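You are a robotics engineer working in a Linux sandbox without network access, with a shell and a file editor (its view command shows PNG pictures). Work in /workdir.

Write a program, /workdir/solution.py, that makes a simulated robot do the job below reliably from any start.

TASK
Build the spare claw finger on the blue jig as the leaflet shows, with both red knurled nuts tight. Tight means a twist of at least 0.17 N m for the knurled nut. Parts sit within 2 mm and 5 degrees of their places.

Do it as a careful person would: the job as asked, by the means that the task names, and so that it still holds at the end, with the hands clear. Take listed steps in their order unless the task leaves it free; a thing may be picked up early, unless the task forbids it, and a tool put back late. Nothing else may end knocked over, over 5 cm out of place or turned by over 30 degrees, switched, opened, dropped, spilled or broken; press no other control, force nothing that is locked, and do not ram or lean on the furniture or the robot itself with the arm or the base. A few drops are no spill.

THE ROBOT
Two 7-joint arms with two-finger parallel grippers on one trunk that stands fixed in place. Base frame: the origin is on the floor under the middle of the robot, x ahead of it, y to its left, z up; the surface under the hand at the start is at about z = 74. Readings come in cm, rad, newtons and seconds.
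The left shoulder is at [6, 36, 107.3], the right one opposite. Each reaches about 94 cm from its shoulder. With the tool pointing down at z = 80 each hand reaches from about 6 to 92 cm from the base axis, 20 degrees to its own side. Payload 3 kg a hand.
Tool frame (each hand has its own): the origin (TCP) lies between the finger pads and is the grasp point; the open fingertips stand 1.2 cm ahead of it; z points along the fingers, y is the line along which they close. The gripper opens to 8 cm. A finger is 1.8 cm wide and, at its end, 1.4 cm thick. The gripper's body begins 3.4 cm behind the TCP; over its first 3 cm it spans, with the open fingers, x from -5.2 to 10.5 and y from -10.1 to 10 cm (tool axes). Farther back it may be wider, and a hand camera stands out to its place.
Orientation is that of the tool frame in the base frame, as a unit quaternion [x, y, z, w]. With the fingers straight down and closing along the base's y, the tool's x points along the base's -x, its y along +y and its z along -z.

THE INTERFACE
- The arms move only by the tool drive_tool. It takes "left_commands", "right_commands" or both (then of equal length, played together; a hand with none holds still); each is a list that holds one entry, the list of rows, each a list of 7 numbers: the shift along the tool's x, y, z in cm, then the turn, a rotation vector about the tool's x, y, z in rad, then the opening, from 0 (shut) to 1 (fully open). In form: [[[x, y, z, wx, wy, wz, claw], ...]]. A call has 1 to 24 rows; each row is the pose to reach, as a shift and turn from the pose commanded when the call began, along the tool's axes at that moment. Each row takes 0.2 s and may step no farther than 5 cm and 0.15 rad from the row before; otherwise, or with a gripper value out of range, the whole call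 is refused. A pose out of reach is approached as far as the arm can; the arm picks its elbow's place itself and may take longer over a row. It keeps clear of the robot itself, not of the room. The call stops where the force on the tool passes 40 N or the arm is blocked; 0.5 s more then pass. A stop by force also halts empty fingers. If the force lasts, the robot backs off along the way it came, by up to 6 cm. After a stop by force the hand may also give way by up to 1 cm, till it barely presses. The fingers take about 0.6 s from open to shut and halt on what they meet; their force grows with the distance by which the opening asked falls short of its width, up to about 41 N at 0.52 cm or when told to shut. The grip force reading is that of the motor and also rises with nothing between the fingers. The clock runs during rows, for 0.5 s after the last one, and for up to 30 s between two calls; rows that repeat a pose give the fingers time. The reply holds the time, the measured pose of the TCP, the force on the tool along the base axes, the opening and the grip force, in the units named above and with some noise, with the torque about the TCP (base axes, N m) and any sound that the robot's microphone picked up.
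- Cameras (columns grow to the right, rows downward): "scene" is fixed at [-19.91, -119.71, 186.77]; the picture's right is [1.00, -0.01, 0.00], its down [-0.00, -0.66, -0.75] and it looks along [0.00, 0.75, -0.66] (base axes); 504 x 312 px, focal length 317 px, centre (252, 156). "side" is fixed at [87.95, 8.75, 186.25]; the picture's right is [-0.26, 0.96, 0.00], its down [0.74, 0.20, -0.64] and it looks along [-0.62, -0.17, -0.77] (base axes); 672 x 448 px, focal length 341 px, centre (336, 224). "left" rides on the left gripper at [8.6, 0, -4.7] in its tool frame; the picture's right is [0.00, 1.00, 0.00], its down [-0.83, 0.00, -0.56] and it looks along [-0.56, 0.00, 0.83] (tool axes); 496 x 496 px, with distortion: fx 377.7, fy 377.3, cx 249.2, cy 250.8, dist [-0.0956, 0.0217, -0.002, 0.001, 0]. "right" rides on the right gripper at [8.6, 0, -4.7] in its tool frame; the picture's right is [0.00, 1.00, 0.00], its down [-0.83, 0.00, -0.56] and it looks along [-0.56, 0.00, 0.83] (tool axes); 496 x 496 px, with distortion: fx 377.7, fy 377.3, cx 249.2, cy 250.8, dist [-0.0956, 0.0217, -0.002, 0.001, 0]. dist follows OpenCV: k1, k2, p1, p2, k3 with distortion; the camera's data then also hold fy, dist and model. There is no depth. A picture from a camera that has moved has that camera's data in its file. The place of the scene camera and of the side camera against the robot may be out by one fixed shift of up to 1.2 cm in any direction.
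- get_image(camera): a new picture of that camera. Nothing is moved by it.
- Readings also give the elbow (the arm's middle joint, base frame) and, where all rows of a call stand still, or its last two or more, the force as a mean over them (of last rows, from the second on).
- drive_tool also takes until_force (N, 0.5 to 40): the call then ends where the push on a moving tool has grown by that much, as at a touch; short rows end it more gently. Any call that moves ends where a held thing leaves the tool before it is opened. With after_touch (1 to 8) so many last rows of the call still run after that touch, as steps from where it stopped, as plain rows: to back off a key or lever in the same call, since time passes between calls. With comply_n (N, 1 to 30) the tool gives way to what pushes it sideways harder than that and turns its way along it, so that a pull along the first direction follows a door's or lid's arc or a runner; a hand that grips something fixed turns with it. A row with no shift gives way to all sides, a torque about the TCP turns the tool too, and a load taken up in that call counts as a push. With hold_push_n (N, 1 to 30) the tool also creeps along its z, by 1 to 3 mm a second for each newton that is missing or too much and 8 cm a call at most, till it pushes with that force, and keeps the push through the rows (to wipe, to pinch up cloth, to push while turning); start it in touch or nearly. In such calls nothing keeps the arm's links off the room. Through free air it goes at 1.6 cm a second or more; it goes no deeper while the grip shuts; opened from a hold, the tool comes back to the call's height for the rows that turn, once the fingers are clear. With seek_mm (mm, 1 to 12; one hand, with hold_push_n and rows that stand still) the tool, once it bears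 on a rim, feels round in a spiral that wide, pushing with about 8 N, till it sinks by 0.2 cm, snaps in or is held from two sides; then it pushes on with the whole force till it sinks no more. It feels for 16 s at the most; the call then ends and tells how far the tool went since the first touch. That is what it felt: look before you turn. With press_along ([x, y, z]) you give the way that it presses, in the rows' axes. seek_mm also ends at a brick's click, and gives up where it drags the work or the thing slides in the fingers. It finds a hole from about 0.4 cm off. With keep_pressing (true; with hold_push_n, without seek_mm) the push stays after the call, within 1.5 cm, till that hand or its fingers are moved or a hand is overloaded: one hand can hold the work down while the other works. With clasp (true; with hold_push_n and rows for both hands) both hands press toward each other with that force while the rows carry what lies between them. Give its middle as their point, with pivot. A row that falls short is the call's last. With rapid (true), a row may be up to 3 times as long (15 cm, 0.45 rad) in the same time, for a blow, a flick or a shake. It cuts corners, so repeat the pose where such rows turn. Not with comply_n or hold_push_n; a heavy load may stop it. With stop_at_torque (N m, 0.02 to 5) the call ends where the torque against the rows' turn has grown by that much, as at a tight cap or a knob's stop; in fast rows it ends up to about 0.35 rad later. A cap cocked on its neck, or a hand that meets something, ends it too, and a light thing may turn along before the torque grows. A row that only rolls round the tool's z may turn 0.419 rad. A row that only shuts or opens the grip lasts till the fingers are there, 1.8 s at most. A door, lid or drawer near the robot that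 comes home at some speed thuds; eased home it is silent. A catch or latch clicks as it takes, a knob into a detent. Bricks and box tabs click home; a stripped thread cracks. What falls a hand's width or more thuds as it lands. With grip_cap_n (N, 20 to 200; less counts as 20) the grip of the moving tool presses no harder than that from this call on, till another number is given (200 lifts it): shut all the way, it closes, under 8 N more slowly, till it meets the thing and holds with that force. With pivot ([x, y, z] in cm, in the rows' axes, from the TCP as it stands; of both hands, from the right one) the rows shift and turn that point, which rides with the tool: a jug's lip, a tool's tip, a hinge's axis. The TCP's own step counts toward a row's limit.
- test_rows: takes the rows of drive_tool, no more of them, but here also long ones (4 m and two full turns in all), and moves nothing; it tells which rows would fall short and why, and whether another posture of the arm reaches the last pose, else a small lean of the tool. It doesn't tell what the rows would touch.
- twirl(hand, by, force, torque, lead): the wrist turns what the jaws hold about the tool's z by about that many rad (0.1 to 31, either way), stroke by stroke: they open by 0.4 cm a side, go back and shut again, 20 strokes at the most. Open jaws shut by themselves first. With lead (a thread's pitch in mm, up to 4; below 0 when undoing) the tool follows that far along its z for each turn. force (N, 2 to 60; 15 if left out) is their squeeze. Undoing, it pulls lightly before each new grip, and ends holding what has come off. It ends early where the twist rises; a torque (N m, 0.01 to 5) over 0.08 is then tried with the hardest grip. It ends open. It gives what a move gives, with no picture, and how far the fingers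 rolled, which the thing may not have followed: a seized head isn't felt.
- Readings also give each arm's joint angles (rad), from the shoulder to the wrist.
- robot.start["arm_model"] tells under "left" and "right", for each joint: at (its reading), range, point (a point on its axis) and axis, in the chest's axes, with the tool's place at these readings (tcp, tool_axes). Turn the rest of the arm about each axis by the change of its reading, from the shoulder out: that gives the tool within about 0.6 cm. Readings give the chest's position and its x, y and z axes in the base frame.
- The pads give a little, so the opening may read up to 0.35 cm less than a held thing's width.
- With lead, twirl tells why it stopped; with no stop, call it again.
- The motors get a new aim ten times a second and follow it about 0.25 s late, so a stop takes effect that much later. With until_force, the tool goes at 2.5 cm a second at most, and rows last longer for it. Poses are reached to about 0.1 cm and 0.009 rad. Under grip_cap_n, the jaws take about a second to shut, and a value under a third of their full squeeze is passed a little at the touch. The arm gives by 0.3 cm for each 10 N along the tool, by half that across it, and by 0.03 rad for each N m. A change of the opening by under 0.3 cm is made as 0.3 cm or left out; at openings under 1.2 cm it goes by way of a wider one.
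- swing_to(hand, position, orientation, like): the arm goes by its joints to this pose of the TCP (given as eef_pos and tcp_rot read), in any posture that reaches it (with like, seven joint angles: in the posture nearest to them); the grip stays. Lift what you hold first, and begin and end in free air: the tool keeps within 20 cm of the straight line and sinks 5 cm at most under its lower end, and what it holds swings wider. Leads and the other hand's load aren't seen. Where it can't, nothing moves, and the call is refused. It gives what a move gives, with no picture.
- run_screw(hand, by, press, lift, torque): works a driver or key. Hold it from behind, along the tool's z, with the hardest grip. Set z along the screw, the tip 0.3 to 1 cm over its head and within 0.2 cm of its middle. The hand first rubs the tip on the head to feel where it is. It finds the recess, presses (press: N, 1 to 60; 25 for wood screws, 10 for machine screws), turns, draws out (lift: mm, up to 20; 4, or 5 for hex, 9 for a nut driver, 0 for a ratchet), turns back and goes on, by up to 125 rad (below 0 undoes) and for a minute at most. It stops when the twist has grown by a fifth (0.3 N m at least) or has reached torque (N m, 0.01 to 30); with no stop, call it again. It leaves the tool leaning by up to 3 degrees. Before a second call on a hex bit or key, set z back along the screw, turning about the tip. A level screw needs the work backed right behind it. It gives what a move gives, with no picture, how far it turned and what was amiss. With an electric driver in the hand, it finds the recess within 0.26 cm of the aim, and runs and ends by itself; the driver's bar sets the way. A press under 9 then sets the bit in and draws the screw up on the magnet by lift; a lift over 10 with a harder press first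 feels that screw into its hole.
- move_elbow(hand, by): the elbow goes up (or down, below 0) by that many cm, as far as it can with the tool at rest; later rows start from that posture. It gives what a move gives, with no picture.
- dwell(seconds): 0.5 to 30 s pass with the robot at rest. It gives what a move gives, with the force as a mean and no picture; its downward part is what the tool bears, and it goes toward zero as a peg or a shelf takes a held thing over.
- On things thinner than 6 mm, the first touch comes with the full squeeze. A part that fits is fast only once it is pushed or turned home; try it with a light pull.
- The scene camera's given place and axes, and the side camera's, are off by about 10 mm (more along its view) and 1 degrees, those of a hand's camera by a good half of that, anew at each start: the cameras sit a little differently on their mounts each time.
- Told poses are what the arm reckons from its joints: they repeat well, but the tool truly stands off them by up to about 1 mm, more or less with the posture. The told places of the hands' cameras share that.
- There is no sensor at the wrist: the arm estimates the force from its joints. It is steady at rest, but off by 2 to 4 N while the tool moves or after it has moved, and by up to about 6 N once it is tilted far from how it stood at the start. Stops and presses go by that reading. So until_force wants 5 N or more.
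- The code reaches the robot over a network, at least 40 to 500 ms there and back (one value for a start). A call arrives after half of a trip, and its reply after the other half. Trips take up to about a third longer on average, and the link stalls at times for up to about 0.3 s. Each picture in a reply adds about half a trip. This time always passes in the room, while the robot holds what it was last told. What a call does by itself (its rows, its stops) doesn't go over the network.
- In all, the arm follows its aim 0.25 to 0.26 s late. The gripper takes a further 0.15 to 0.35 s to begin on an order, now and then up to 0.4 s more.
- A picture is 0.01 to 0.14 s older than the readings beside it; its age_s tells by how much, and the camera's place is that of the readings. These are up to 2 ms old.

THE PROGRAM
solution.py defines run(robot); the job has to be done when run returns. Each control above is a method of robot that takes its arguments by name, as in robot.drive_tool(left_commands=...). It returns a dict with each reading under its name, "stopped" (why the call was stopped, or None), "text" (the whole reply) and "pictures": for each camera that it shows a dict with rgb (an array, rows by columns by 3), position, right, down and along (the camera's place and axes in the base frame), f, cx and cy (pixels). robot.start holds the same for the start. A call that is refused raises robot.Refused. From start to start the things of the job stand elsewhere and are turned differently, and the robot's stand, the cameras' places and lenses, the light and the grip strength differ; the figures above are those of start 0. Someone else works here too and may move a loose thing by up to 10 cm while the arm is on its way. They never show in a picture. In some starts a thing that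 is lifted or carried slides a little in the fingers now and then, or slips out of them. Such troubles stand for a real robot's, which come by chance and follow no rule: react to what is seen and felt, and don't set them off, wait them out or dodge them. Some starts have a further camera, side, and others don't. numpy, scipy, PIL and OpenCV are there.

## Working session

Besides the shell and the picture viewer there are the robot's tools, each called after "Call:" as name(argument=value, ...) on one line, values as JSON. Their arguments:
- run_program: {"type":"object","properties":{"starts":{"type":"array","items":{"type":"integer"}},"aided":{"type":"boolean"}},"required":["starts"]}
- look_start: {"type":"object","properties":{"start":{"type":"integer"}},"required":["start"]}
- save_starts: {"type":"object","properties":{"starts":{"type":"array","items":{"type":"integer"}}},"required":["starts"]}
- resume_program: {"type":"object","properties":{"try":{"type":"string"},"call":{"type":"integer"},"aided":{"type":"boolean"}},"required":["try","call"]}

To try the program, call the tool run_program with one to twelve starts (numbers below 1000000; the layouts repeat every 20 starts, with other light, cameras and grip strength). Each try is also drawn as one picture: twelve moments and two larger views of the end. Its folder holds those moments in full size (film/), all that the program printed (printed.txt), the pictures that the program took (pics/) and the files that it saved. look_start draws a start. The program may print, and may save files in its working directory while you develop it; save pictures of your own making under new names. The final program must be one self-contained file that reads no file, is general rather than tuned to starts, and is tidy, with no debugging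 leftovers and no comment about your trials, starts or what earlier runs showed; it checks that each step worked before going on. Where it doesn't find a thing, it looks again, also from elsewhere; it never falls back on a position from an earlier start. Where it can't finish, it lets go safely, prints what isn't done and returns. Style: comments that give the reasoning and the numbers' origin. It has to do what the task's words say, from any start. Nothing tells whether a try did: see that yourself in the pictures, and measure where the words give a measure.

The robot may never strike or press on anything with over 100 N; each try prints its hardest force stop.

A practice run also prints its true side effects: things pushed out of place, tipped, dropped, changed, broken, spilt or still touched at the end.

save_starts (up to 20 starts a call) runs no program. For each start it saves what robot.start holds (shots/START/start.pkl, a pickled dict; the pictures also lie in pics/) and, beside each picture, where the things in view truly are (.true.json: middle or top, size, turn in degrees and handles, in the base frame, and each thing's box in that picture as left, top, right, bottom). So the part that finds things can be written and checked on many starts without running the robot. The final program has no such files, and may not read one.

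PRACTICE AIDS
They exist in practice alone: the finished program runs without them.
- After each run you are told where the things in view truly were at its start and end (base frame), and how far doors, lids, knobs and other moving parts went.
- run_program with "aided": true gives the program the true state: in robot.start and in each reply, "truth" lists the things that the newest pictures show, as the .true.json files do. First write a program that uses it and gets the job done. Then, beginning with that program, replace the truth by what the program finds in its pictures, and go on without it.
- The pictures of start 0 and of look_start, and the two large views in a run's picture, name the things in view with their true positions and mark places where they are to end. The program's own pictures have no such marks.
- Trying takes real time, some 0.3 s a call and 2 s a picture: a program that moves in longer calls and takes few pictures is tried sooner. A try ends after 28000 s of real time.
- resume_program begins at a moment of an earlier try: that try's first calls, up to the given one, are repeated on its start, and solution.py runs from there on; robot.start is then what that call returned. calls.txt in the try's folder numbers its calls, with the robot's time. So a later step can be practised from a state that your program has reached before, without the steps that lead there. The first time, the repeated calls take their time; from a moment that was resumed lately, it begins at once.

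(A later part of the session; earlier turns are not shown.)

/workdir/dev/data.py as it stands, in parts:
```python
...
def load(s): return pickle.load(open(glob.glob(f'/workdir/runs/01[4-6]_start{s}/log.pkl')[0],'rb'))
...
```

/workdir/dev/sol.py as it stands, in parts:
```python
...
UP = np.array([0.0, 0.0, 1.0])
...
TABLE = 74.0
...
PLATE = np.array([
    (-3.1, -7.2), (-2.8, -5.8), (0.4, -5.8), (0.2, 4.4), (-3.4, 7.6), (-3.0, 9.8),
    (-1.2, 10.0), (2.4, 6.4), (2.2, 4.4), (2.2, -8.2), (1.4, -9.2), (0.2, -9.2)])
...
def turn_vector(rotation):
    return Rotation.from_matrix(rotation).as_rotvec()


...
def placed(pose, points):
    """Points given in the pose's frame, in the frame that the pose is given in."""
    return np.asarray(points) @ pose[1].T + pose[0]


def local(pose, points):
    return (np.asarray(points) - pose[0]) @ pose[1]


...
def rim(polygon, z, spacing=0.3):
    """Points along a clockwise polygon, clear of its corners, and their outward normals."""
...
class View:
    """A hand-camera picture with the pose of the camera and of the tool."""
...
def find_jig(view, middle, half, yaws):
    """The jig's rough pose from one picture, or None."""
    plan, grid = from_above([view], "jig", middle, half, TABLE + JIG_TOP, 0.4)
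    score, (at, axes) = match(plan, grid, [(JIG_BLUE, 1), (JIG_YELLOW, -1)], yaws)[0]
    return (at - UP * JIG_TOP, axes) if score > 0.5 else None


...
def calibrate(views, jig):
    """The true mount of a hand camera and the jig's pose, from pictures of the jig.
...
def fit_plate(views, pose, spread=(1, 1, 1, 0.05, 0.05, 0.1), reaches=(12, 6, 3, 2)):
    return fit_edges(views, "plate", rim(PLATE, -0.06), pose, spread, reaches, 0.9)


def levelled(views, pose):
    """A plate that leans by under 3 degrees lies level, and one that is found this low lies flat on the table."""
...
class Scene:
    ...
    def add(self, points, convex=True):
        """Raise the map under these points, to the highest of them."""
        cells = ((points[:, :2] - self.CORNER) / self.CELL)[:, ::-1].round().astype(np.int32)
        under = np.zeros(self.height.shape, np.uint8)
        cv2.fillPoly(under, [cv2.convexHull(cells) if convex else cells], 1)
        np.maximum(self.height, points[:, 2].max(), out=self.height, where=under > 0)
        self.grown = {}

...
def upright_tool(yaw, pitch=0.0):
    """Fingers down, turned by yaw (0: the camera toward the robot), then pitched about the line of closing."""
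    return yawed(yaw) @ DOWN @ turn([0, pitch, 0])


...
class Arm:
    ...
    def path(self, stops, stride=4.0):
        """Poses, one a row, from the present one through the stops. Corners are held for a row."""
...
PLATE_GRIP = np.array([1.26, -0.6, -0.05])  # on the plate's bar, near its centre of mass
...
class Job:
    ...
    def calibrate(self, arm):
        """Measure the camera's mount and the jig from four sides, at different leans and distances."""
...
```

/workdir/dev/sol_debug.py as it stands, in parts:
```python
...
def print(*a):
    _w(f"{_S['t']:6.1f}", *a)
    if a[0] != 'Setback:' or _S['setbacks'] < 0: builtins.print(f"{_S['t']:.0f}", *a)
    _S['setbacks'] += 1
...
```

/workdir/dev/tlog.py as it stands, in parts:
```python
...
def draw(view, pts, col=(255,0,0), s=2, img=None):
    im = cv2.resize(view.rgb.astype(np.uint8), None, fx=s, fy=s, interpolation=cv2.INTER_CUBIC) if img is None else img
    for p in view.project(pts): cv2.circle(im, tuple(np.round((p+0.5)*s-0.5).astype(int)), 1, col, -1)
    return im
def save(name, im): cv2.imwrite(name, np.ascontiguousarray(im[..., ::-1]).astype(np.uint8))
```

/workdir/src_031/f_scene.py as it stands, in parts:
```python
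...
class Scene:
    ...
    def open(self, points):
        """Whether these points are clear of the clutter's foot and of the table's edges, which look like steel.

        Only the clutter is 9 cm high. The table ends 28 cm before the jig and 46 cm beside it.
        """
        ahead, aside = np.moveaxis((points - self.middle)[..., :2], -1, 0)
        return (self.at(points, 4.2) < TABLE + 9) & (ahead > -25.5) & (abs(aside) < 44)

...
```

```bash
cd /workdir; cat > solution.py <<'E'
import numpy as np
def run(robot):
    p = np.array(robot.start['right_eef_pos'])
    def yaw():
        T = [t for t in robot.get_image(camera='right')['truth'] if 'nut' in t['name'] and np.linalg.norm((np.array(t['centre']) - p)[:2]) < 2]
        return [(t['yaw'], t['centre'][2]) for t in T]
    print('at the end of the program', yaw(), p, robot.start['right_width'])
    down = float(p[2] - 80.73)
    robot.drive_tool(right_commands=[[[0, 0, down * k / 10, 0, 0, 0, 3.4 / 8] for k in range(1, 11)]])
    def twirl(by, torque, lead=1):
        k = dict(torque=torque) if torque else {}
        r = robot.twirl(hand='right', by=by, force=60, lead=lead, **k)
        print('twirl', by, torque, r.get('fingers rolled'), 'rose' in r['text'], np.round(r['right_eef_pos'], 2), yaw())
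    for _ in range(2):
        twirl(-1.3, None, -1)
        for torque in (0.03, 0.06, 0.1, 0.14, 0.17, 0.17, 0.19, 0.25):
            twirl(3, torque)
E
```

```text
(no output)
```

Call:
resume_program(try="037_start111", call=568, aided=true)

```text
start 111: the program ran to its end; ended at 1564 s after 38 calls; force stops 0; side effects: none; picture: runs/040_start111/film.png
truly, at the start (base frame, cm): finger plate middle [51.4, 33.6, 76.3], turned -88.0 degrees; black spacer middle [55.9, -25.4, 76.1], turned 154.0 degrees; hex bolt middle [67.8, -5.6, 74.9], turned -82.0 degrees; finger plate middle [59.8, 33.8, 76.3], turned -88.0 degrees; black spacer middle [61.2, -32.5, 75.0], turned -61.0 degrees; pivot bushing middle [63.8, -21.1, 76.5], turned -88.0 degrees; grip roller middle [49.3, -16.9, 75.3], turned -98.0 degrees; knurled nut middle [53.7, -12.8, 75.8], turned -85.0 degrees; knurled nut middle [54.6, -17.1, 75.8], turned 10.0 degrees; bolt board middle [59.9, -17.9, 75.1], turned -85.0 degrees; plate board middle [55.7, 33.3, 75.0], turned -88.0 degrees; finger jig middle [63.5, 7.0, 75.2], turned -90.0 degrees
truly, at the end (base frame, cm): finger plate middle [63.0, 7.4, 76.6], turned -90.0 degrees; black spacer middle [64.3, -0.6, 77.8], turned 157.0 degrees; finger plate middle [63.0, 7.4, 79.0], turned -90.0 degrees; pivot bushing middle [61.7, 15.5, 77.8], turned -91.0 degrees; grip roller middle [61.9, 0.1, 77.8], turned -98.0 degrees; knurled nut middle [64.5, 12.7, 79.9], turned 1.0 degrees; finger jig middle [63.5, 7.0, 75.2], turned -90.0 degrees; plate board middle [55.7, 33.3, 75.0], turned -88.0 degrees; bolt board middle [59.9, -17.9, 75.1], turned -85.0 degrees; folded team t-shirt middle [58.9, 62.7, 77.1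], turned -89.0 degrees; claw finger leaflet middle [96.2, 5.8, 87.3], turned -87.0 degrees; folded team t-shirt middle [59.8, 63.2, 75.0], turned -91.0 degrees; team t-shirt middle [88.5, 45.8, 76.6], its own corners (two of the hem, then the upper outer ends) [[94.0, 48.1, 74.6], [91.4, 43.5, 74.2], [87.6, 49.2, 74.1], [88.6, 31.2, 74.7]], the middle of its top edge [84.5, 42.0, 74.2], 20% lying open
at the end of the program [(-4.0, 79.9)] [64.58 12.62 84.24] 3.54
twirl -1.3 None -1.292 False [64.51 12.64 80.75] [(-1.0, 79.9)]
twirl 3 0.03 0.0 True [64.55 12.67 80.75] [(0.0, 79.9)]
twirl 3 0.06 0.0 True [64.57 12.67 80.75] [(0.0, 79.9)]
twirl 3 0.1 0.0 True [64.57 12.66 80.75] [(0.0, 79.9)]
twirl 3 0.14 0.035 True [64.56 12.67 80.75] [(2.0, 79.9)]
twirl 3 0.17 3.002 False [64.5  12.71 80.77] [(-1.0, 79.9)]
twirl 3 0.17 1.117 True [64.53 12.7  80.81] [(2.0, 79.9)]
twirl 3 0.19 3.002 False [64.55 12.66 80.82] [(0.0, 79.9)]
twirl 3 0.25 3.002 False [64.52 12.66 80.85] [(-1.0, 79.9)]
twirl -1.3 None -1.292 False [64.46 12.69 80.86] [(44.0, 79.9)]
twirl 3 0.03 0.017 True [64.46 12.68 80.87] [(42.0, 79.9)]
twirl 3 0.06 0.035 True [64.46 12.69 80.87] [(36.0, 79.9)]
twirl 3 0.1 0.035 True [64.47 12.7  80.88] [(22.0, 79.9)]
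twirl 3 0.14 0.035 True [64.47 12.7  80.88] [(20.0, 79.9)]
twirl 3 0.17 0.96 True [64.44 12.66 80.91] [(11.0, 79.9)]
twirl 3 0.17 0.035 True [64.43 12.67 80.91] [(9.0, 79.9)]
twirl 3 0.19 3.002 False [64.55 12.66 80.99] [(5.0, 79.9)]
twirl 3 0.25 3.002 False [64.49 12.69 81.01] [(1.0, 79.9)]
```

```bash
cd /workdir; cp src_038/solution_038.txt solution.py; md5sum solution.py
```

```text
6489489ebb72f20c537688b819cda34b  solution.py
```

Call:
run_program(starts=[124,125,126,127,128,129,130,131])

```text
start 124: the program ran to its end; ended at 1333 s after 600 calls; force stops 0; side effects: none; picture: runs/041_start124/film.png
truly, at the start (base frame, cm): finger plate middle [50.4, 31.0, 76.3], turned -107.0 degrees; black spacer middle [65.8, -30.8, 75.0], turned 21.0 degrees; finger plate middle [58.4, 28.5, 76.3], turned -107.0 degrees; black spacer middle [55.7, -34.2, 75.0], turned -118.0 degrees; pivot bushing middle [65.7, -15.5, 75.2], turned -101.0 degrees; grip roller middle [47.8, -26.6, 76.4], turned -180.0 degrees; knurled nut middle [58.0, -24.2, 75.9], turned 82.0 degrees; knurled nut middle [52.1, -24.7, 75.8], turned 103.0 degrees; finger jig middle [58.5, 2.0, 75.2], turned -90.0 degrees; claw finger leaflet middle [85.3, 1.3, 87.3], turned -83.0 degrees; bolt board middle [55.5, -22.5, 75.1], turned -90.0 degrees; plate board middle [54.4, 29.3, 75.0], turned -107.0 degrees; towel middle [86.2, -31.3, 76.4], its own corners [[91.4, -32.1, 74.1], [94.2, -24.0, 76.4], [90.7, -24.7, 76.6], [75.8, -37.6, 74.1]], 22% lying open; team t-shirt middle [83.5, 40.8, 76.6], its own corners (two of the hem, then the upper outer ends) [[89.0, 43.1, 74.6], [86.4, 38.5, 74.2], [82.6, 44.2, 74.1], [83.6, 26.2, 74.7]], the middle of its top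 edge [79.5, 37.0, 74.2], 20% lying open
truly, at the end (base frame, cm): hex bolt middle [59.5, 7.7, 78.0], turned 84.0 degrees; finger plate middle [58.0, 2.4, 79.0], turned -90.0 degrees; hex bolt middle [59.3, -5.6, 78.0], turned 23.0 degrees; finger plate middle [58.0, 2.4, 76.6], turned -90.0 degrees; black spacer middle [59.5, 7.7, 77.8], turned -38.0 degrees; pivot bushing middle [56.7, 10.5, 77.8], turned -78.0 degrees; grip roller middle [56.9, -4.9, 77.8], turned -173.0 degrees; knurled nut middle [59.5, 7.7, 79.9], turned 60.0 degrees; folded team t-shirt middle [53.9, 57.7, 77.1], turned -89.0 degrees; plate board middle [54.4, 29.3, 75.0], turned -107.0 degrees; folded team t-shirt middle [54.8, 58.2, 75.0], turned -91.0 degrees; bolt board middle [55.5, -22.5, 75.1], turned -90.0 degrees
Setback: the plate does not go over the bolts
Setback: the nut is not where it was seen
The finger is built and both nuts are tight.

start 125: the program ran to its end; ended at 1167 s after 510 calls; force stops 0; side effects: none; picture: runs/041_start125/film.png
truly, at the start (base frame, cm): hex bolt middle [60.2, -6.1, 76.0], turned -50.0 degrees; finger plate middle [48.4, 47.0, 76.3], turned -113.0 degrees; black spacer middle [57.3, -16.1, 76.1], turned 78.0 degrees; hex bolt middle [61.2, 3.6, 74.4], turned -23.0 degrees; finger plate middle [56.1, 43.7, 76.3], turned -113.0 degrees; black spacer middle [45.0, -18.7, 75.0], turned -1.0 degrees; pivot bushing middle [45.8, -11.1, 76.5], turned 98.0 degrees; grip roller middle [54.0, -9.3, 76.5], turned -157.0 degrees; knurled nut middle [40.1, 0.2, 75.0], turned 153.0 degrees; knurled nut middle [47.1, 2.5, 75.0], turned 62.0 degrees; claw finger leaflet middle [80.0, 18.1, 87.3], turned -80.0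 degrees; finger jig middle [53.5, 17.0, 75.2], turned -90.0 degrees; plate board middle [52.2, 44.9, 75.0], turned -113.0 degrees; towel middle [81.2, -16.3, 76.4], its own corners [[86.3, -17.1, 74.1], [89.2, -9.0, 76.4], [85.7, -9.7, 76.6], [70.8, -22.6, 74.1]], 22% lying open; bolt board middle [50.5, -7.5, 75.1], turned -90.0 degrees; team t-shirt middle [78.5, 55.8, 76.6], its own corners (two of the hem, then the upper outer ends) [[84.0, 58.1, 74.6], [81.4, 53.5, 74.2], [77.6, 59.2, 74.1], [78.6, 41.2, 74.7]], the middle of its top edge [74.5, 52.0, 74.2], 20% lying open
truly, at the end (base frame, cm): hex bolt middle [54.3, 9.4, 78.0], turned -38.0 degrees; finger plate middle [53.0, 17.4, 79.0], turned -90.0 degrees; black spacer middle [54.3, 9.4, 77.8], turned 98.0 degrees; hex bolt middle [54.5, 22.7, 78.0], turned -38.0 degrees; finger plate middle [53.0, 17.4, 76.6], turned -90.0 degrees; black spacer middle [54.5, 22.7, 77.8], turned 81.0 degrees; pivot bushing middle [51.7, 25.5, 77.8], turned 92.0 degrees; grip roller middle [51.9, 10.1, 77.8], turned 10.0 degrees; knurled nut middle [54.5, 22.7, 79.9], turned 76.0 degrees; knurled nut middle [54.3, 9.4, 79.9], turned 45.0 degrees; folded team t-shirt middle [48.9, 72.7, 77.1], turned -89.0 degrees; plate board middle [52.2, 44.9, 75.0], turned -113.0 degrees; folded team t-shirt middle [49.8, 73.2, 75.0], turned -91.0 degrees; bolt board middle [50.5, -7.5, 75.1], turned -90.0 degrees; team t-shirt middle [78.5, 55.8, 76.6], its own corners (two of the hem, then the upper outer ends) [[84.0, 58.1, 74.6], [81.4, 53.5, 74.2], [77.6, 59.2, 74.1], [78.6, 41.2, 74.7]], the middle of its top edge [74.5, 52.0, 74.2], 20% lying open
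The finger is built and both nuts are tight.

start 126: the program ran to its end; ended at 1219 s after 665 calls; force stops 0; side effects: none; picture: runs/041_start126/film.png
truly, at the start (base frame, cm): hex bolt middle [59.3, -17.4, 77.1], turned 40.0 degrees; finger plate middle [47.4, 30.9, 76.3], turned -112.0 degrees; black spacer middle [62.5, -31.1, 75.0], turned 132.0 degrees; hex bolt middle [56.5, -13.6, 77.1], turned 143.0 degrees; finger plate middle [55.2, 27.8, 76.3], turned -112.0 degrees; black spacer middle [42.1, -33.1, 75.0], turned -94.0 degrees; pivot bushing middle [54.1, -26.9, 76.5], turned -19.0 degrees; grip roller middle [53.0, -17.8, 76.5], turned -131.0 degrees; knurled nut middle [44.7, -16.9, 75.8], turned -90.0 degrees; knurled nut middle [44.7, -22.5, 75.8], turned -90.0 degrees; bolt board middle [50.5, -22.5, 75.1], turned -90.0 degrees; claw finger leaflet middle [83.1, 0.8, 87.3], turned -100.0 degrees; finger jig middle [53.5, 2.0, 75.2], turned -90.0 degrees; plate board middle [51.2, 28.9, 75.0], turned -112.0 degrees; team t-shirt middle [78.5, 40.8, 76.6], its own corners (two of the hem, then the upper outer ends) [[84.0, 43.1, 74.6], [81.4, 38.4, 74.2], [77.6, 44.2, 74.1], [78.7, 26.2, 74.7]], the middle of its top edge [74.5, 37.0, 74.2], 20% lying open; towel middle [81.2, -31.3, 76.4], its own corners [[86.3, -32.2, 74.1], [89.1, -24.0, 76.4], [85.7, -24.8, 76.6], [70.8, -37.6, 74.1]], 22% lying open
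truly, at the end (base frame, cm): hex bolt middle [54.3, -5.6, 78.0], turned 22.0 degrees; finger plate middle [53.0, 2.4, 76.6], turned -90.0 degrees; black spacer middle [54.5, 7.7, 77.8], turned 177.0 degrees; hex bolt middle [54.5, 7.7, 78.0], turned 144.0 degrees; finger plate middle [53.0, 2.4, 79.0], turned -90.0 degrees; black spacer middle [54.3, -5.6, 77.8], turned 180.0 degrees; pivot bushing middle [51.7, 10.5, 77.8], turned -24.0 degrees; grip roller middle [51.9, -4.9, 77.8], turned -147.0 degrees; knurled nut middle [54.3, -5.6, 79.9], turned -118.0 degrees; knurled nut middle [54.5, 7.7, 79.9], turned -87.0 degrees; folded team t-shirt middle [49.0, 57.7, 77.1], turned -89.0 degrees; plate board middle [51.2, 28.9, 75.0], turned -112.0 degrees; folded team t-shirt middle [49.8, 58.2, 75.0], turned -91.0 degrees; bolt board middle [50.5, -22.5, 75.1], turned -90.0 degrees; team t-shirt middle [78.5, 40.8, 76.6], its own corners (two of the hem, then the upper outer ends) [[84.0, 43.1, 74.6], [81.4, 38.4, 74.2], [77.6, 44.2, 74.1], [78.7, 26.2, 74.7]], the middle of its top edge [74.5, 37.0, 74.2], 20% lying open
Setback: the right hand did not get where it was sent (stopped in row 9 (right hand): the held thing left the tool; the commanded pose is now the measured one)
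Setback: the left hand did not get where it was sent (stopped in row 9 (left hand): the held thing left the tool; the commanded pose is now the measured one)
Setback: the fingers cannot get round the plate
Setback: the fingers cannot get round the plate
Setback: the fingers cannot get round the plate
Setback: the fingers cannot get round the plate
Setback: the fingers cannot get round the plate
The finger is built and both nuts are tight.

start 127: the program ran to its end; ended at 1179 s after 532 calls; force stops 0; side effects: none; picture: runs/041_start127/film.png
truly, at the start (base frame, cm): hex bolt middle [48.5, -2.8, 76.0], turned 17.0 degrees; finger plate middle [41.9, 36.9, 76.3], turned -67.0 degrees; black spacer middle [61.2, -26.3, 75.0], turned -146.0 degrees; hex bolt middle [47.2, -10.3, 77.1], turned -101.0 degrees; finger plate middle [49.6, 40.3, 76.3], turned -67.0 degrees; black spacer middle [45.2, -25.2, 75.0], turned -52.0 degrees; pivot bushing middle [61.9, -12.5, 74.8], turned 84.0 degrees; grip roller middle [41.6, -10.8, 76.4], turned -162.0 degrees; knurled nut middle [43.0, -15.5, 75.8], turned -59.0 degrees; knurled nut middle [41.1, -3.5, 75.1], turned 85.0 degrees; finger jig middle [53.5, 12.0, 75.2], turned -90.0 degrees; bolt board middle [50.2, -12.6, 75.1], turned -95.0 degrees; claw finger leaflet middle [86.6, 11.2, 87.3], turned -84.0 degrees; plate board middle [46.0, 38.3, 75.0], turned -67.0 degrees; team t-shirt middle [78.5, 50.8, 76.6], its own corners (two of the hem, then the upper outer ends) [[84.0, 53.1, 74.6], [81.4, 48.5, 74.2], [77.6, 54.2, 74.1], [78.6, 36.2, 74.7]], the middle of its top edge [74.5, 47.0, 74.2], 20% lying open; towel middle [81.2, -21.3, 76.4], its own corners [[86.3, -22.1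, 74.1], [89.2, -14.0, 76.4], [85.7, -14.7, 76.6], [70.8, -27.6, 74.1]], 22% lying open
truly, at the end (base frame, cm): hex bolt middle [54.5, 17.7, 78.0], turned 33.0 degrees; finger plate middle [53.0, 12.4, 79.0], turned -90.0 degrees; black spacer middle [54.5, 17.7, 77.8], turned -150.0 degrees; hex bolt middle [54.3, 4.4, 78.0], turned -95.0 degrees; finger plate middle [53.0, 12.4, 76.6], turned -90.0 degrees; black spacer middle [54.3, 4.4, 77.8], turned -56.0 degrees; pivot bushing middle [51.7, 20.5, 77.8], turned -101.0 degrees; grip roller middle [51.9, 5.1, 77.8], turned -148.0 degrees; knurled nut middle [54.3, 4.4, 79.9], turned -65.0 degrees; knurled nut middle [54.5, 17.7, 79.9], turned -40.0 degrees; folded team t-shirt middle [48.9, 67.7, 77.1], turned -89.0 degrees; plate board middle [46.1, 38.3, 75.0], turned -67.0 degrees; folded team t-shirt middle [49.8, 68.2, 75.0], turned -91.0 degrees; bolt board middle [50.2, -12.6, 75.1], turned -95.0 degrees; team t-shirt middle [78.5, 50.8, 76.6], its own corners (two of the hem, then the upper outer ends) [[84.0, 53.1, 74.6], [81.4, 48.5, 74.2], [77.6, 54.2, 74.1], [78.6, 36.2, 74.7]], the middle of its top edge [74.5, 47.0, 74.2], 20% lying open
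Setback: the plate does not go over the bolts
The finger is built and both nuts are tight.

start 128: the program ran to its end; ended at 1485 s after 793 calls; force stops 0; side effects: none; picture: runs/041_start128/film.png
truly, at the start (base frame, cm): hex bolt middle [59.0, 1.7, 77.1], turned 74.0 degrees; finger plate middle [50.0, 45.1, 76.3], turned -89.0 degrees; black spacer middle [48.5, -13.3, 76.1], turned -122.0 degrees; hex bolt middle [48.2, -4.0, 77.1], turned -77.0 degrees; finger plate middle [58.4, 45.2, 76.3], turned -89.0 degrees; black spacer middle [58.1, -21.6, 75.0], turned -2.0 degrees; pivot bushing middle [44.1, -3.7, 76.5], turned 146.0 degrees; grip roller middle [55.3, -6.7, 76.4], turned 107.0 degrees; knurled nut middle [41.0, 0.9, 75.0], turned -104.0 degrees; knurled nut middle [48.5, 4.6, 74.7], turned 39.0 degrees; bolt board middle [52.2, -6.8, 75.1], turned -81.0 degrees; finger jig middle [53.5, 17.0, 75.2], turned -90.0 degrees; plate board middle [54.3, 44.8, 75.0], turned -89.0 degrees; towel middle [81.2, -16.3, 76.4], its own corners [[86.3, -17.1, 74.1], [89.2, -9.0, 76.4], [85.7, -9.7, 76.6], [70.8, -22.6, 74.1]], 22% lying open; claw finger leaflet middle [82.2, 17.3, 87.3], turned -105.0 degrees
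truly, at the end (base frame, cm): finger plate middle [53.0, 17.4, 79.0], turned -90.0 degrees; black spacer middle [54.3, 9.4, 77.8], turned -123.0 degrees; finger plate middle [53.0, 17.4, 76.6], turned -90.0 degrees; black spacer middle [54.5, 22.8, 77.8], turned -13.0 degrees; pivot bushing middle [51.7, 25.5, 77.8], turned 126.0 degrees; grip roller middle [51.9, 10.2, 77.8], turned 103.0 degrees; knurled nut middle [54.3, 9.4, 79.9], turned -106.0 degrees; knurled nut middle [54.5, 22.7, 79.9], turned 112.0 degrees; folded team t-shirt middle [48.9, 72.7, 77.1], turned -89.0 degrees; plate board middle [54.3, 44.8, 75.0], turned -89.0 degrees; folded team t-shirt middle [49.8, 73.2, 75.0], turned -91.0 degrees; bolt board middle [52.2, -6.8, 75.1], turned -81.0 degrees; team t-shirt middle [78.5, 55.8, 76.6], its own corners (two of the hem, then the upper outer ends) [[84.0, 58.1, 74.6], [81.4, 53.5, 74.2], [77.6, 59.2, 74.1], [78.6, 41.2, 74.7]], the middle of its top edge [74.5, 52.0, 74.2], 20% lying open
Setback: the plate does not go over the bolts
Setback: the plate does not go over the bolts
Setback: the plate does not go over the bolts
Setback: the left hand did not get where it was sent (stopped in row 8 (left hand): the held thing left the tool; the commanded pose is now the measured one)
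The finger is built and both nuts are tight.

start 129: the program ran to its end; ended at 5715 s after 3043 calls; force stops 0; side effects: none; picture: runs/041_start129/film.png
truly, at the start (base frame, cm): hex bolt middle [59.0, -19.7, 77.1], turned 103.0 degrees; finger plate middle [49.2, 34.4, 76.3], turned -103.0 degrees; black spacer middle [42.9, -24.4, 75.0], turned 60.0 degrees; finger plate middle [57.3, 32.4, 76.3], turned -103.0 degrees; black spacer middle [51.0, -26.2, 76.1], turned -87.0 degrees; pivot bushing middle [46.6, -22.6, 76.5], turned -121.0 degrees; grip roller middle [49.3, -17.8, 76.4], turned 45.0 degrees; knurled nut middle [65.5, -22.5, 75.0], turned 26.0 degrees; knurled nut middle [65.8, -7.8, 75.1], turned 117.0 degrees; claw finger leaflet middle [82.0, 4.4, 87.3], turned -90.0 degrees; finger jig middle [58.5, 7.0, 75.2], turned -90.0 degrees; plate board middle [53.2, 33.0, 75.0], turned -103.0 degrees; bolt board middle [55.5, -17.5, 75.1], turned -90.0 degrees; team t-shirt middle [83.5, 45.8, 76.6], its own corners (two of the hem, then the upper outer ends) [[89.0, 48.1, 74.6], [86.4, 43.4, 74.2], [82.6, 49.2, 74.1], [83.7, 31.2, 74.7]], the middle of its top edge [79.5, 42.0, 74.2], 20% lying open; towel middle [86.2, -26.3, 76.4], its own corners [[91.3, -27.2, 74.1], [94.1, -19.0, 76.4], [90.7, -19.7, 76.6], [75.8, -32.6, 74.1]], 22% lying open
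truly, at the end (base frame, cm): hex bolt middle [59.3, -0.6, 78.0], turned 83.0 degrees; finger plate middle [58.0, 7.4, 76.6], turned -90.0 degrees; black spacer middle [59.6, 12.7, 77.8], turned 67.0 degrees; hex bolt middle [59.6, 12.7, 78.0], turned -30.0 degrees; finger plate middle [58.1, 7.4, 79.0], turned -91.0 degrees; black spacer middle [59.3, -0.6, 77.8], turned -94.0 degrees; pivot bushing middle [56.8, 15.5, 77.8], turned -114.0 degrees; grip roller middle [56.9, 0.1, 77.8], turned 41.0 degrees; knurled nut middle [59.3, -0.6, 79.9], turned -19.0 degrees; knurled nut middle [67.3, 7.0, 75.1], turned -37.0 degrees; folded team t-shirt middle [54.0, 62.7, 77.1], turned -89.0 degrees; plate board middle [53.2, 33.0, 75.0], turned -103.0 degrees; folded team t-shirt middle [54.8, 63.2, 75.0], turned -91.0 degrees; bolt board middle [55.5, -17.5, 75.1], turned -90.0 degrees
und the nut
Setback: the fingers cannot get round the nut
Setback: the fingers cannot get round the nut
Setback: the fingers cannot get round the nut
Setback: the fingers cannot get round the nut
Setback: the fingers cannot get round the nut
Setback: the fingers cannot get round the nut
Setback: the fingers cannot get round the nut
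Setback: the fingers cannot get round the nut
Setback: the fingers cannot get round the nut
Setback: the fingers cannot get round the nut
Setback: the fingers cannot get round the nut
Setback: the fingers cannot get round the nut
Setback: the fingers cannot get round the nut
Setback: the fingers cannot get round the nut
Setback: the fingers cannot get round the nut
Setback: no nut is to be seen
Setback: the fingers cannot get round the nut
Setback: the nut is not where it was seen
Setback: the fingers cannot get round the nut
Setback: no nut is to be seen
Setback: the fingers cannot get round the nut
Setback: the fingers cannot get round the nut
Setback: the fingers cannot get round the nut
Setback: the nut is not where it was seen
Setback: the fingers cannot get round the nut
Setback: the fingers cannot get round the nut
Setback: the fingers cannot get round the nut
Setback: the fingers cannot get round the nut
Setback: the fingers cannot get round the nut
Setback: the fingers cannot get round the nut
Setback: the fingers cannot get round the nut
Setback: the fingers cannot get round the nut
Setback: no nut is to be seen
Setback: the fingers cannot get round the nut
Setback: the fingers cannot get round the nut
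Setback: the fingers cannot get round the nut
Setback: the fingers cannot get round the nut
Setback: the fingers cannot get round the nut
Setback: the fingers cannot get round the nut
Setback: the fingers cannot get round the nut
Setback: the fingers cannot get round the nut
Setback: the fingers cannot get round the nut
Setback: the fingers cannot get round the nut
Setback: the fingers cannot get round the nut
Setback: the fingers cannot get round the nut
Setback: the fingers cannot get round the nut
Setback: the fingers cannot get round the nut
Setback: the fingers cannot get round the nut
Setback: the fingers cannot get round the nut
Setback: the fingers cannot get round the nut
Setback: the fingers cannot get round the nut
Setback: the fingers cannot get round the nut
Setback: the fingers cannot get round the nut
Setback: the fingers cannot get round the nut
Setback: the fingers cannot get round the nut
Not done: nut

start 130: the program ran to its end; ended at 2043 s after 1140 calls; force stops 0; side effects: none; picture: runs/041_start130/film.png
truly, at the start (base frame, cm): hex bolt middle [58.5, -17.4, 77.1], turned -166.0 degrees; finger plate middle [54.4, 33.6, 76.3], turned -68.0 degrees; black spacer middle [53.0, -27.3, 75.0], turned -107.0 degrees; hex bolt middle [64.7, -19.0, 77.1], turned -56.0 degrees; finger plate middle [62.2, 36.8, 76.3], turned -68.0 degrees; black spacer middle [52.8, -31.9, 75.0], turned -152.0 degrees; pivot bushing middle [44.7, -13.7, 74.8], turned 92.0 degrees; grip roller middle [44.6, -18.5, 75.1], turned 91.0 degrees; knurled nut middle [50.2, -17.3, 75.8], turned -92.0 degrees; bolt board middle [56.0, -17.6, 75.1], turned -92.0 degrees; finger jig middle [58.5, 7.0, 75.2], turned -90.0 degrees; plate board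 middle [58.5, 34.8, 75.0], turned -68.0 degrees; towel middle [86.2, -26.3, 76.4], its own corners [[91.3, -27.1, 74.1], [94.2, -19.0, 76.4], [90.7, -19.7, 76.6], [75.8, -32.6, 74.1]], 22% lying open
truly, at the end (base frame, cm): finger plate middle [58.0, 7.4, 79.0], turned -90.0 degrees; black spacer middle [59.5, 12.7, 77.8], turned -9.0 degrees; finger plate middle [58.0, 7.4, 76.6], turned -90.0 degrees; black spacer middle [59.3, -0.6, 77.8], turned -153.0 degrees; pivot bushing middle [56.8, 15.5, 77.8], turned 71.0 degrees; grip roller middle [56.9, 0.1, 77.8], turned 13.0 degrees; knurled nut middle [59.5, 12.7, 79.9], turned -90.0 degrees; knurled nut middle [59.3, -0.6, 79.9], turned -127.0 degrees; folded team t-shirt middle [53.9, 62.7, 77.1], turned -89.0 degrees; plate board middle [58.5, 34.8, 75.0], turned -68.0 degrees; folded team t-shirt middle [54.8, 63.2, 75.0], turned -91.0 degrees; bolt board middle [56.0, -17.6, 75.1], turned -92.0 degrees
Setback: the plate does not go over the bolts
Setback: the plate has been moved
Setback: the plate is not in its place
Setback: the bolt is not in its place
Setback: the fingers cannot get round the bolt
Setback: the bolt is not where it was seen
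Setback: the bolt is not where it was seen
Setback: the bolt is not where it was seen
Setback: the bolt is not where it was seen
Setback: the bolt is not where it was seen
Setback: the fingers cannot get round the bolt
Setback: the plate does not sit well
The finger is built and both nuts are tight.

start 131: the program ran to its end; ended at 1237 s after 501 calls; force stops 0; side effects: none; picture: runs/041_start131/film.png
truly, at the start (base frame, cm): finger plate middle [51.4, 33.6, 76.3], turned -88.0 degrees; black spacer middle [55.9, -25.4, 76.1], turned 154.0 degrees; hex bolt middle [67.8, -5.6, 74.9], turned -82.0 degrees; finger plate middle [59.8, 33.8, 76.3], turned -88.0 degrees; black spacer middle [61.2, -32.5, 75.0], turned -61.0 degrees; pivot bushing middle [63.8, -21.1, 76.5], turned -88.0 degrees; grip roller middle [49.3, -16.9, 75.3], turned -98.0 degrees; knurled nut middle [54.6, -17.1, 75.8], turned 10.0 degrees; bolt board middle [59.9, -17.9, 75.1], turned -85.0 degrees; plate board middle [55.7, 33.3, 75.0], turned -88.0 degrees; finger jig middle [63.5, 7.0, 75.2], turned -90.0 degrees
truly, at the end (base frame, cm): hex bolt middle [64.5, 12.7, 78.0], turned 83.0 degrees; finger plate middle [63.0, 7.4, 76.6], turned -90.0 degrees; hex bolt middle [64.3, -0.6, 78.0], turned -158.0 degrees; finger plate middle [63.0, 7.4, 79.0], turned -90.0 degrees; pivot bushing middle [61.7, 15.5, 77.8], turned -92.0 degrees; grip roller middle [61.9, 0.1, 77.8], turned -110.0 degrees; knurled nut middle [64.5, 12.7, 79.9], turned 3.0 degrees; plate board middle [55.7, 33.3, 75.0], turned -88.0 degrees; folded team t-shirt middle [58.9, 62.7, 77.1], turned -89.0 degrees; folded team t-shirt middle [59.8, 63.2, 75.0], turned -91.0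 degrees; bolt board middle [59.9, -17.9, 75.1], turned -85.0 degrees
The finger is built and both nuts are tight.
```

```bash
cd /workdir; uniq -c runs/041_start129/printed.txt | cut -c1-170 | head -14; for s in 124 127 128 129 130; do ls runs/041_start$s/pics/*.png | wc -l; done; ls runs/041_start129/film; ls runs/041_start129/pics | sed -n '10,14p'; cat runs/041_start129/pics/$(ls runs/041_start129/pics | grep json | sed -n 10p) | head -c 600
```

```text
      1 Setback: the nut is not where it was seen
     10 Setback: the fingers cannot get round the nut
      1 Setback: the nut is not where it was seen
     22 Setback: the fingers cannot get round the nut
      1 Setback: no nut is to be seen
      1 Setback: the fingers cannot get round the nut
      1 Setback: the nut is not where it was seen
      1 Setback: the fingers cannot get round the nut
      1 Setback: no nut is to be seen
      3 Setback: the fingers cannot get round the nut
      1 Setback: the nut is not where it was seen
      8 Setback: the fingers cannot get round the nut
      1 Setback: no nut is to be seen
     22 Setback: the fingers cannot get round the nut
110
102
138
767
234
00_0s.png
01_111s.png
02_272s.png
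03_524s.png
04_899s.png
05_1368s.png
06_2081s.png
07_2749s.png
08_3381s.png
09_3947s.png
10_4858s.png
11_5715s.png
006_left.png
012_left.json
012_left.png
015_left.json
015_left.png
{"position": [44.37, 7.02, 95.85], "right": [-0.0015, 1.0, 0.0011], "down": [0.8257, 0.0007, 0.5642], "along": [0.5642, 0.0018, -0.8257], "f": 377.7, "cx": 249.2, "cy": 250.8, "fy": 377.3, "dist": [-0.0956, 0.0217, -0.002, 0.001, 0], "model": "radial", "age_s": 0.029}
```

View /workdir/runs/041_start129/film.png

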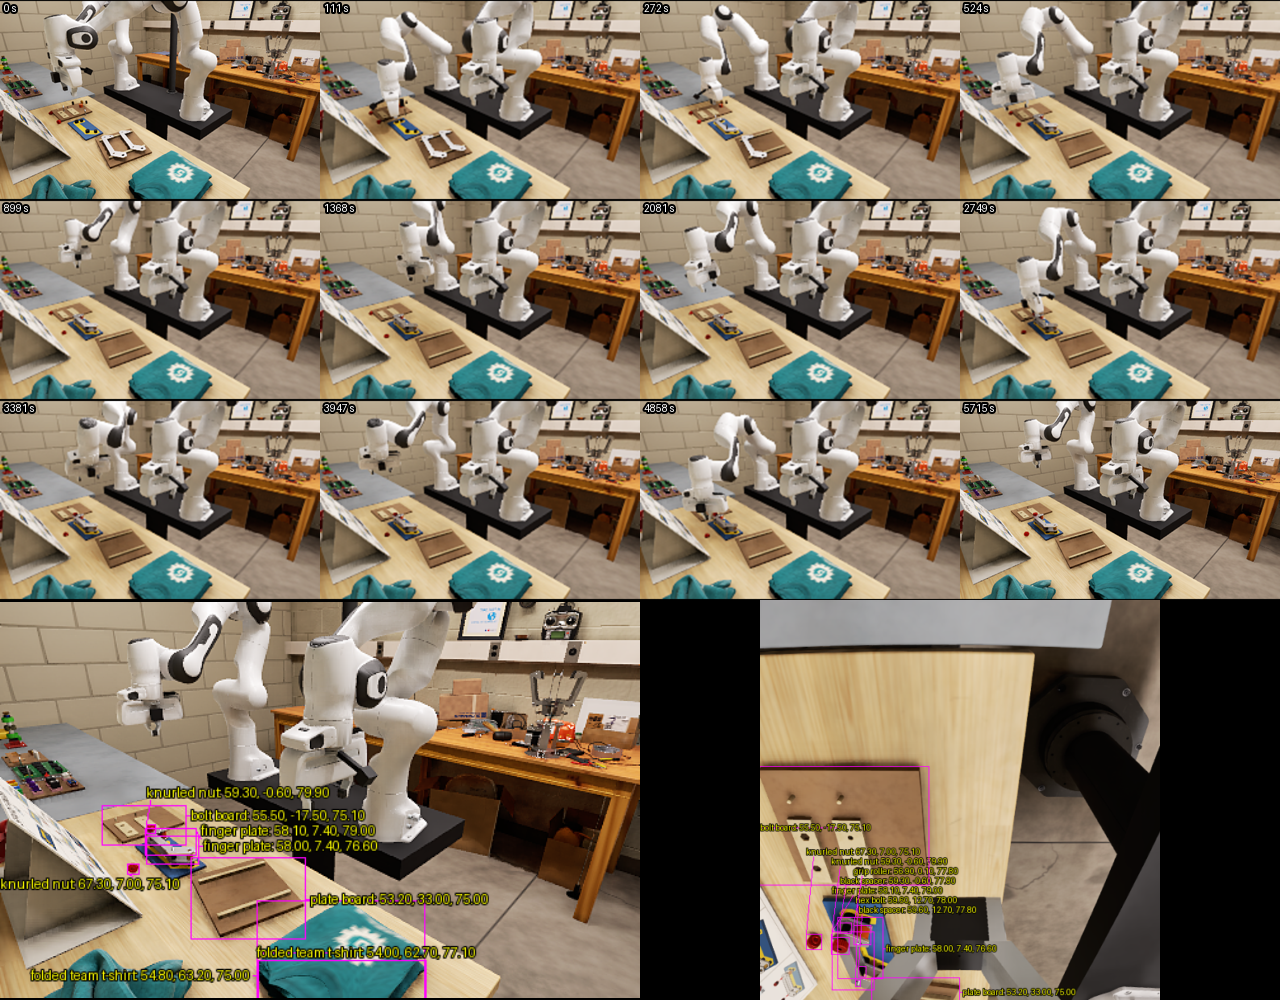

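```bash
cd /workdir; for s in 124 127 128 130; do echo "== $s"; python - <<E
import glob,json,os
calls={int(l.split()[0]):float(l.split()[1]) for l in open('runs/041_start$s/calls.txt')}
out=[]
for f in sorted(glob.glob('runs/041_start$s/pics/*_left.json'), key=lambda f:int(os.path.basename(f).split('_')[0])):
    n=int(os.path.basename(f).split('_')[0]); p=json.load(open(f))['position']
    if n>60: out.append(f"{n}@{calls.get(n,0):.0f}:{p[0]:.0f},{p[1]:.0f},{p[2]:.0f}")
print(' '.join(out[:32]))
E
done; python - <<'E'
import json,glob
seen=set()
for f in sorted(glob.glob('/workdir/shots/*/pics/*true.json'))[:200]:
    d=json.load(open(f)); d=d if isinstance(d,list) else d.get('things',d)
    for t in d:
        if 'leaflet' in t.get('name','') and len(seen)<3 and str(t.get('centre')) not in seen: seen.add(str(t.get('centre'))); print({k:v for k,v in t.items() if k!='box'})
E
```

```text
== 124
137@218:55,-0,90 188@291:43,29,103 191@294:56,35,105 195@303:63,35,94 198@305:62,35,86 208@321:50,10,88 221@338:50,10,88 232@351:50,10,88 245@371:62,35,88 252@381:62,35,94 255@386:62,35,86 265@401:50,10,88 278@421:58,14,94 281@425:47,6,94 427@650:55,-0,89 476@713:55,38,94 479@718:54,38,86 486@726:50,10,88 499@744:58,14,97 502@748:48,6,97
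== 127
135@215:38,39,103 138@220:51,45,105 142@223:48,48,94 145@227:48,48,86 153@240:45,20,88 166@262:53,24,94 170@267:42,16,94 320@522:50,10,89 367@598:41,45,94 370@603:41,45,86 379@616:45,20,88 390@631:45,20,88 403@650:45,20,88 416@672:41,45,88 423@680:41,44,94 426@686:41,45,86 435@702:45,20,88 447@838:53,24,97 450@884:42,16,97
== 128
142@206:38,44,104 146@218:51,50,105 149@220:60,53,94 153@225:60,53,86 162@241:45,25,88 175@265:45,25,87 187@283:45,24,89 204@309:54,29,94 207@314:43,21,94 364@529:52,53,94 367@542:52,53,86 375@552:45,25,88 387@566:45,25,87 399@586:45,25,87 416@608:52,52,87 424@623:52,53,94 427@628:52,53,86 434@638:45,25,87 447@652:45,25,87 459@674:45,25,88 476@699:52,53,88 483@713:52,53,94 486@717:52,53,86 493@725:45,25,88 506@742:45,25,87 517@757:45,25,88 533@778:52,53,88 540@790:52,53,94 544@794:52,53,86 557@809:54,29,102 560@812:42,17,102 563@816:53,40,95
== 130
135@171:43,34,103 139@181:56,40,105 142@184:61,44,94 145@186:61,44,86 155@201:50,15,87 167@220:50,15,88 180@230:50,15,88 195@248:61,44,88 203@257:61,44,95 206@261:61,45,86 212@271:43,34,104 216@275:56,40,105 219@285:62,42,94 222@300:62,42,86 230@306:50,15,88 242@327:50,15,87 259@348:50,15,87 275@369:58,19,94 278@374:48,11,94 282@380:59,19,102 285@382:47,7,102 288@385:60,16,96 291@390:60,17,88 300@401:62,42,88 308@410:59,19,102 311@414:47,7,102 331@442:59,19,102 335@449:47,7,102 616@869:55,5,90 660@922:43,34,104 663@924:56,40,105 666@933:62,42,94
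{'name': 'claw finger leaflet', 'centre': [78.2, -2.6, 87.3], 'size': [42.0, 19.3, 26.5], 'yaw': -78.0, 'tilt': 0, 'foot_top_z': [74.0, 100.5]}
{'name': 'claw finger leaflet', 'centre': [86.6, 6.7, 87.3], 'size': [42.0, 19.3, 26.5], 'yaw': -98.0, 'tilt': 0, 'foot_top_z': [74.0, 100.5]}
{'name': 'claw finger leaflet', 'centre': [89.6, 6.1, 87.3], 'size': [42.0, 19.3, 26.5], 'yaw': -92.0, 'tilt': 0, 'foot_top_z': [74.0, 100.5]}
```

```bash
cd /workdir/dev; cat > t18.py <<'E'
import json, glob, os
from tlog import *
class Final:
    def __init__(s, run):
        s.dir=f'/workdir/runs/{run}/pics'
        s.mount={}; s.jig={}
        for side in ('left','right'):
            ns=sorted(int(os.path.basename(f).split('_')[0]) for f in glob.glob(f'{s.dir}/*_{side}.png'))[1:]
            if side=='left':
                jig=find_jig(s.view(ns[0],side), np.array([58,5,TABLE]),30,np.radians(np.arange(0,360,3))); ns=ns[1:]
            s.mount[side],jig=calibrate([s.view(n,side) for n in ns[:4]],jig); s.jig[side]=jig
    def view(s,n,side,opening=8.0):
        d=json.load(open(f'{s.dir}/{n:03d}_{side}.json')); d['rgb']=cv2.imread(f'{s.dir}/{n:03d}_{side}.png')[...,::-1]
        v=View(d,s.mount.get(side,np.zeros(6)),opening); v.id=n; return v
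def on_rails(F,ns):
    views=[F.view(n,'left',3.7) for n in ns]
    tool=views[-1].tool; axes=tool[1]@upright_tool(-np.pi/2).T
    pose=(tool[0]-UP*4.5-axes@PLATE_GRIP,axes)
    share,pose=fit_plate(views,pose,reaches=(20,10,4,2)); pose=levelled(views,pose)
    tool=placed(pose,PLATE_GRIP),pose[1]@upright_tool(-np.pi/2)
    return share,pose,(local(tool,pose[0]),tool[1].T@pose[1])
if __name__=='__main__':
    ims=[]
    for run,seqs in (('041_start127',[((142,145),(153,)),((367,370),(379,390,403)),((423,426),(435,))]),('041_start128',[((149,153),(162,175,187)),((364,367),(375,387,399)),((424,427),(434,447,459))]),('041_start124',[((195,198),(208,221,232)),((252,255),(265,))]),('041_start130',[((142,145),(155,167,180)),((219,222),(230,242,259))])):
        F=Final(run); print(run,'mount',F.mount['left'],'jig L',F.jig['left'][0],'R',F.jig['right'][0], np.degrees(turn_vector(F.jig['left'][1])[2]).round(2), np.degrees(turn_vector(F.jig['right'][1])[2]).round(2))
        for ns,held_ns in seqs:
            share,pose,held=on_rails(F,ns); print(' rails %.2f'%share,pose[0])
            for n in held_ns:
                v=F.view(n,'left',1.8); pose=placed(v.tool,held[0]),v.tool[1]@held[1]
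                sc,now=fit_plate([v],pose,(0.2,0.4,0.1,0.03,0.01,0.02),(30,15,8,4,2))
                h=local(v.tool,now[0]),v.tool[1].T@now[1]
                print('   ',n,'%.2f'%sc,h[0]-held[0],np.degrees(turn_vector(h[1]@held[1].T)))
                held=h
                if n in (153,379,375,155): ims.append(draw(v,placed(now,rim(PLATE,-0.06)[0]),(255,0,0),1))
    save('a.png',np.vstack([np.hstack(ims[:2]),np.hstack(ims[2:4])]))
E
python t18.py
```

```text
041_start127 mount [ 0.19 -0.47 -0.35 -0.   -0.   -0.  ] jig L [53.48 11.96 74.01] R [53.46 12.   74.  ] 0.07 -0.17
 rails 0.94 [50.29 40.05 76.51]
    153 0.48 [-0.11  0.03  0.19] [ 2.26 -0.17  0.37]
 rails 0.93 [42.64 36.77 76.51]
    379 0.34 [-0.15  0.07  0.07] [ 0.68 -0.93 -0.01]
    390 0.13 [0.16 0.05 0.09] [ 0.05 -0.44  0.34]
    403 0.40 [ 0.48 -0.06  0.24] [1.11 0.7  0.15]
 rails 0.91 [42.56 36.81 76.52]
    435 0.37 [-0.04  0.04  0.22] [ 1.23 -0.13  0.3 ]
041_start128 mount [ 0.19 -0.52  0.43  0.01  0.   -0.  ] jig L [53.57 17.02 74.  ] R [53.49 17.06 74.  ] -0.15 0.12
 rails 0.93 [59.02 44.85 76.52]
    162 0.52 [-0.13  0.03  0.15] [0.94 1.19 0.61]
    175 0.82 [0.04 0.03 0.09] [ 0.39 -9.5   0.27]
    187 0.83 [0.   0.   0.02] [-0.82 -8.66 -0.17]
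 rails 0.88 [50.59 44.75 76.52]
    375 0.76 [-0.01  0.05  0.25] [0.91 1.5  0.4 ]
    387 0.67 [0.56 0.01 0.22] [0.21 1.18 0.56]
    399 0.75 [0.01 0.01 0.08] [-0.07 -2.05 -0.25]
 rails 0.95 [50.62 44.78 76.5 ]
    434 0.67 [-0.05  0.04  0.19] [0.82 1.52 0.45]
    447 0.76 [0.03 0.01 0.01] [ 0.53 -2.57  0.35]
    459 0.72 [0.   0.01 0.  ] [ 0.18 -2.   -0.06]
041_start124 mount [-0.26  0.71  1.06  0.01 -0.    0.  ] jig L [58.51  2.04 74.  ] R [58.51  2.02 73.99] 0.26 -0.32
 rails 0.95 [58.75 27.93 76.56]
    208 0.11 [0.38 0.04 0.15] [ 0.1 -1.2 -0.4]
    221 0.28 [0.04 0.02 0.16] [0.46 0.88 0.62]
    232 0.22 [-0.01 -0.    0.04] [0.11 0.13 0.08]
 rails 0.96 [58.77 28.06 76.55]
    265 0.13 [0.02 0.04 0.01] [ 0.02 -0.62 -0.57]
041_start130 mount [-0.13 -0.28  1.04 -0.    0.   -0.  ] jig L [58.56  7.06 74.  ] R [58.57  6.99 74.  ] 0.39 -0.25
 rails 0.95 [62.82 36.61 76.54]
    155 0.21 [ 0.12  0.22 -0.13] [ 0.06 -1.25 -0.07]
    167 0.13 [-0.14  0.1   0.05] [ 0.08 -0.88 -1.27]
    180 0.14 [-0.04  0.06  0.05] [ 0.12  1.82 -1.08]
 rails 0.95 [63.84 34.03 76.52]
    230 0.78 [0.16 0.01 0.29] [0.06 0.35 0.27]
    242 0.30 [ 0.85  0.02 -0.31] [-0.23  8.57 -0.61]
    259 0.24 [ 0.8  -0.08 -0.27] [-0.18  3.27 -1.94]
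```

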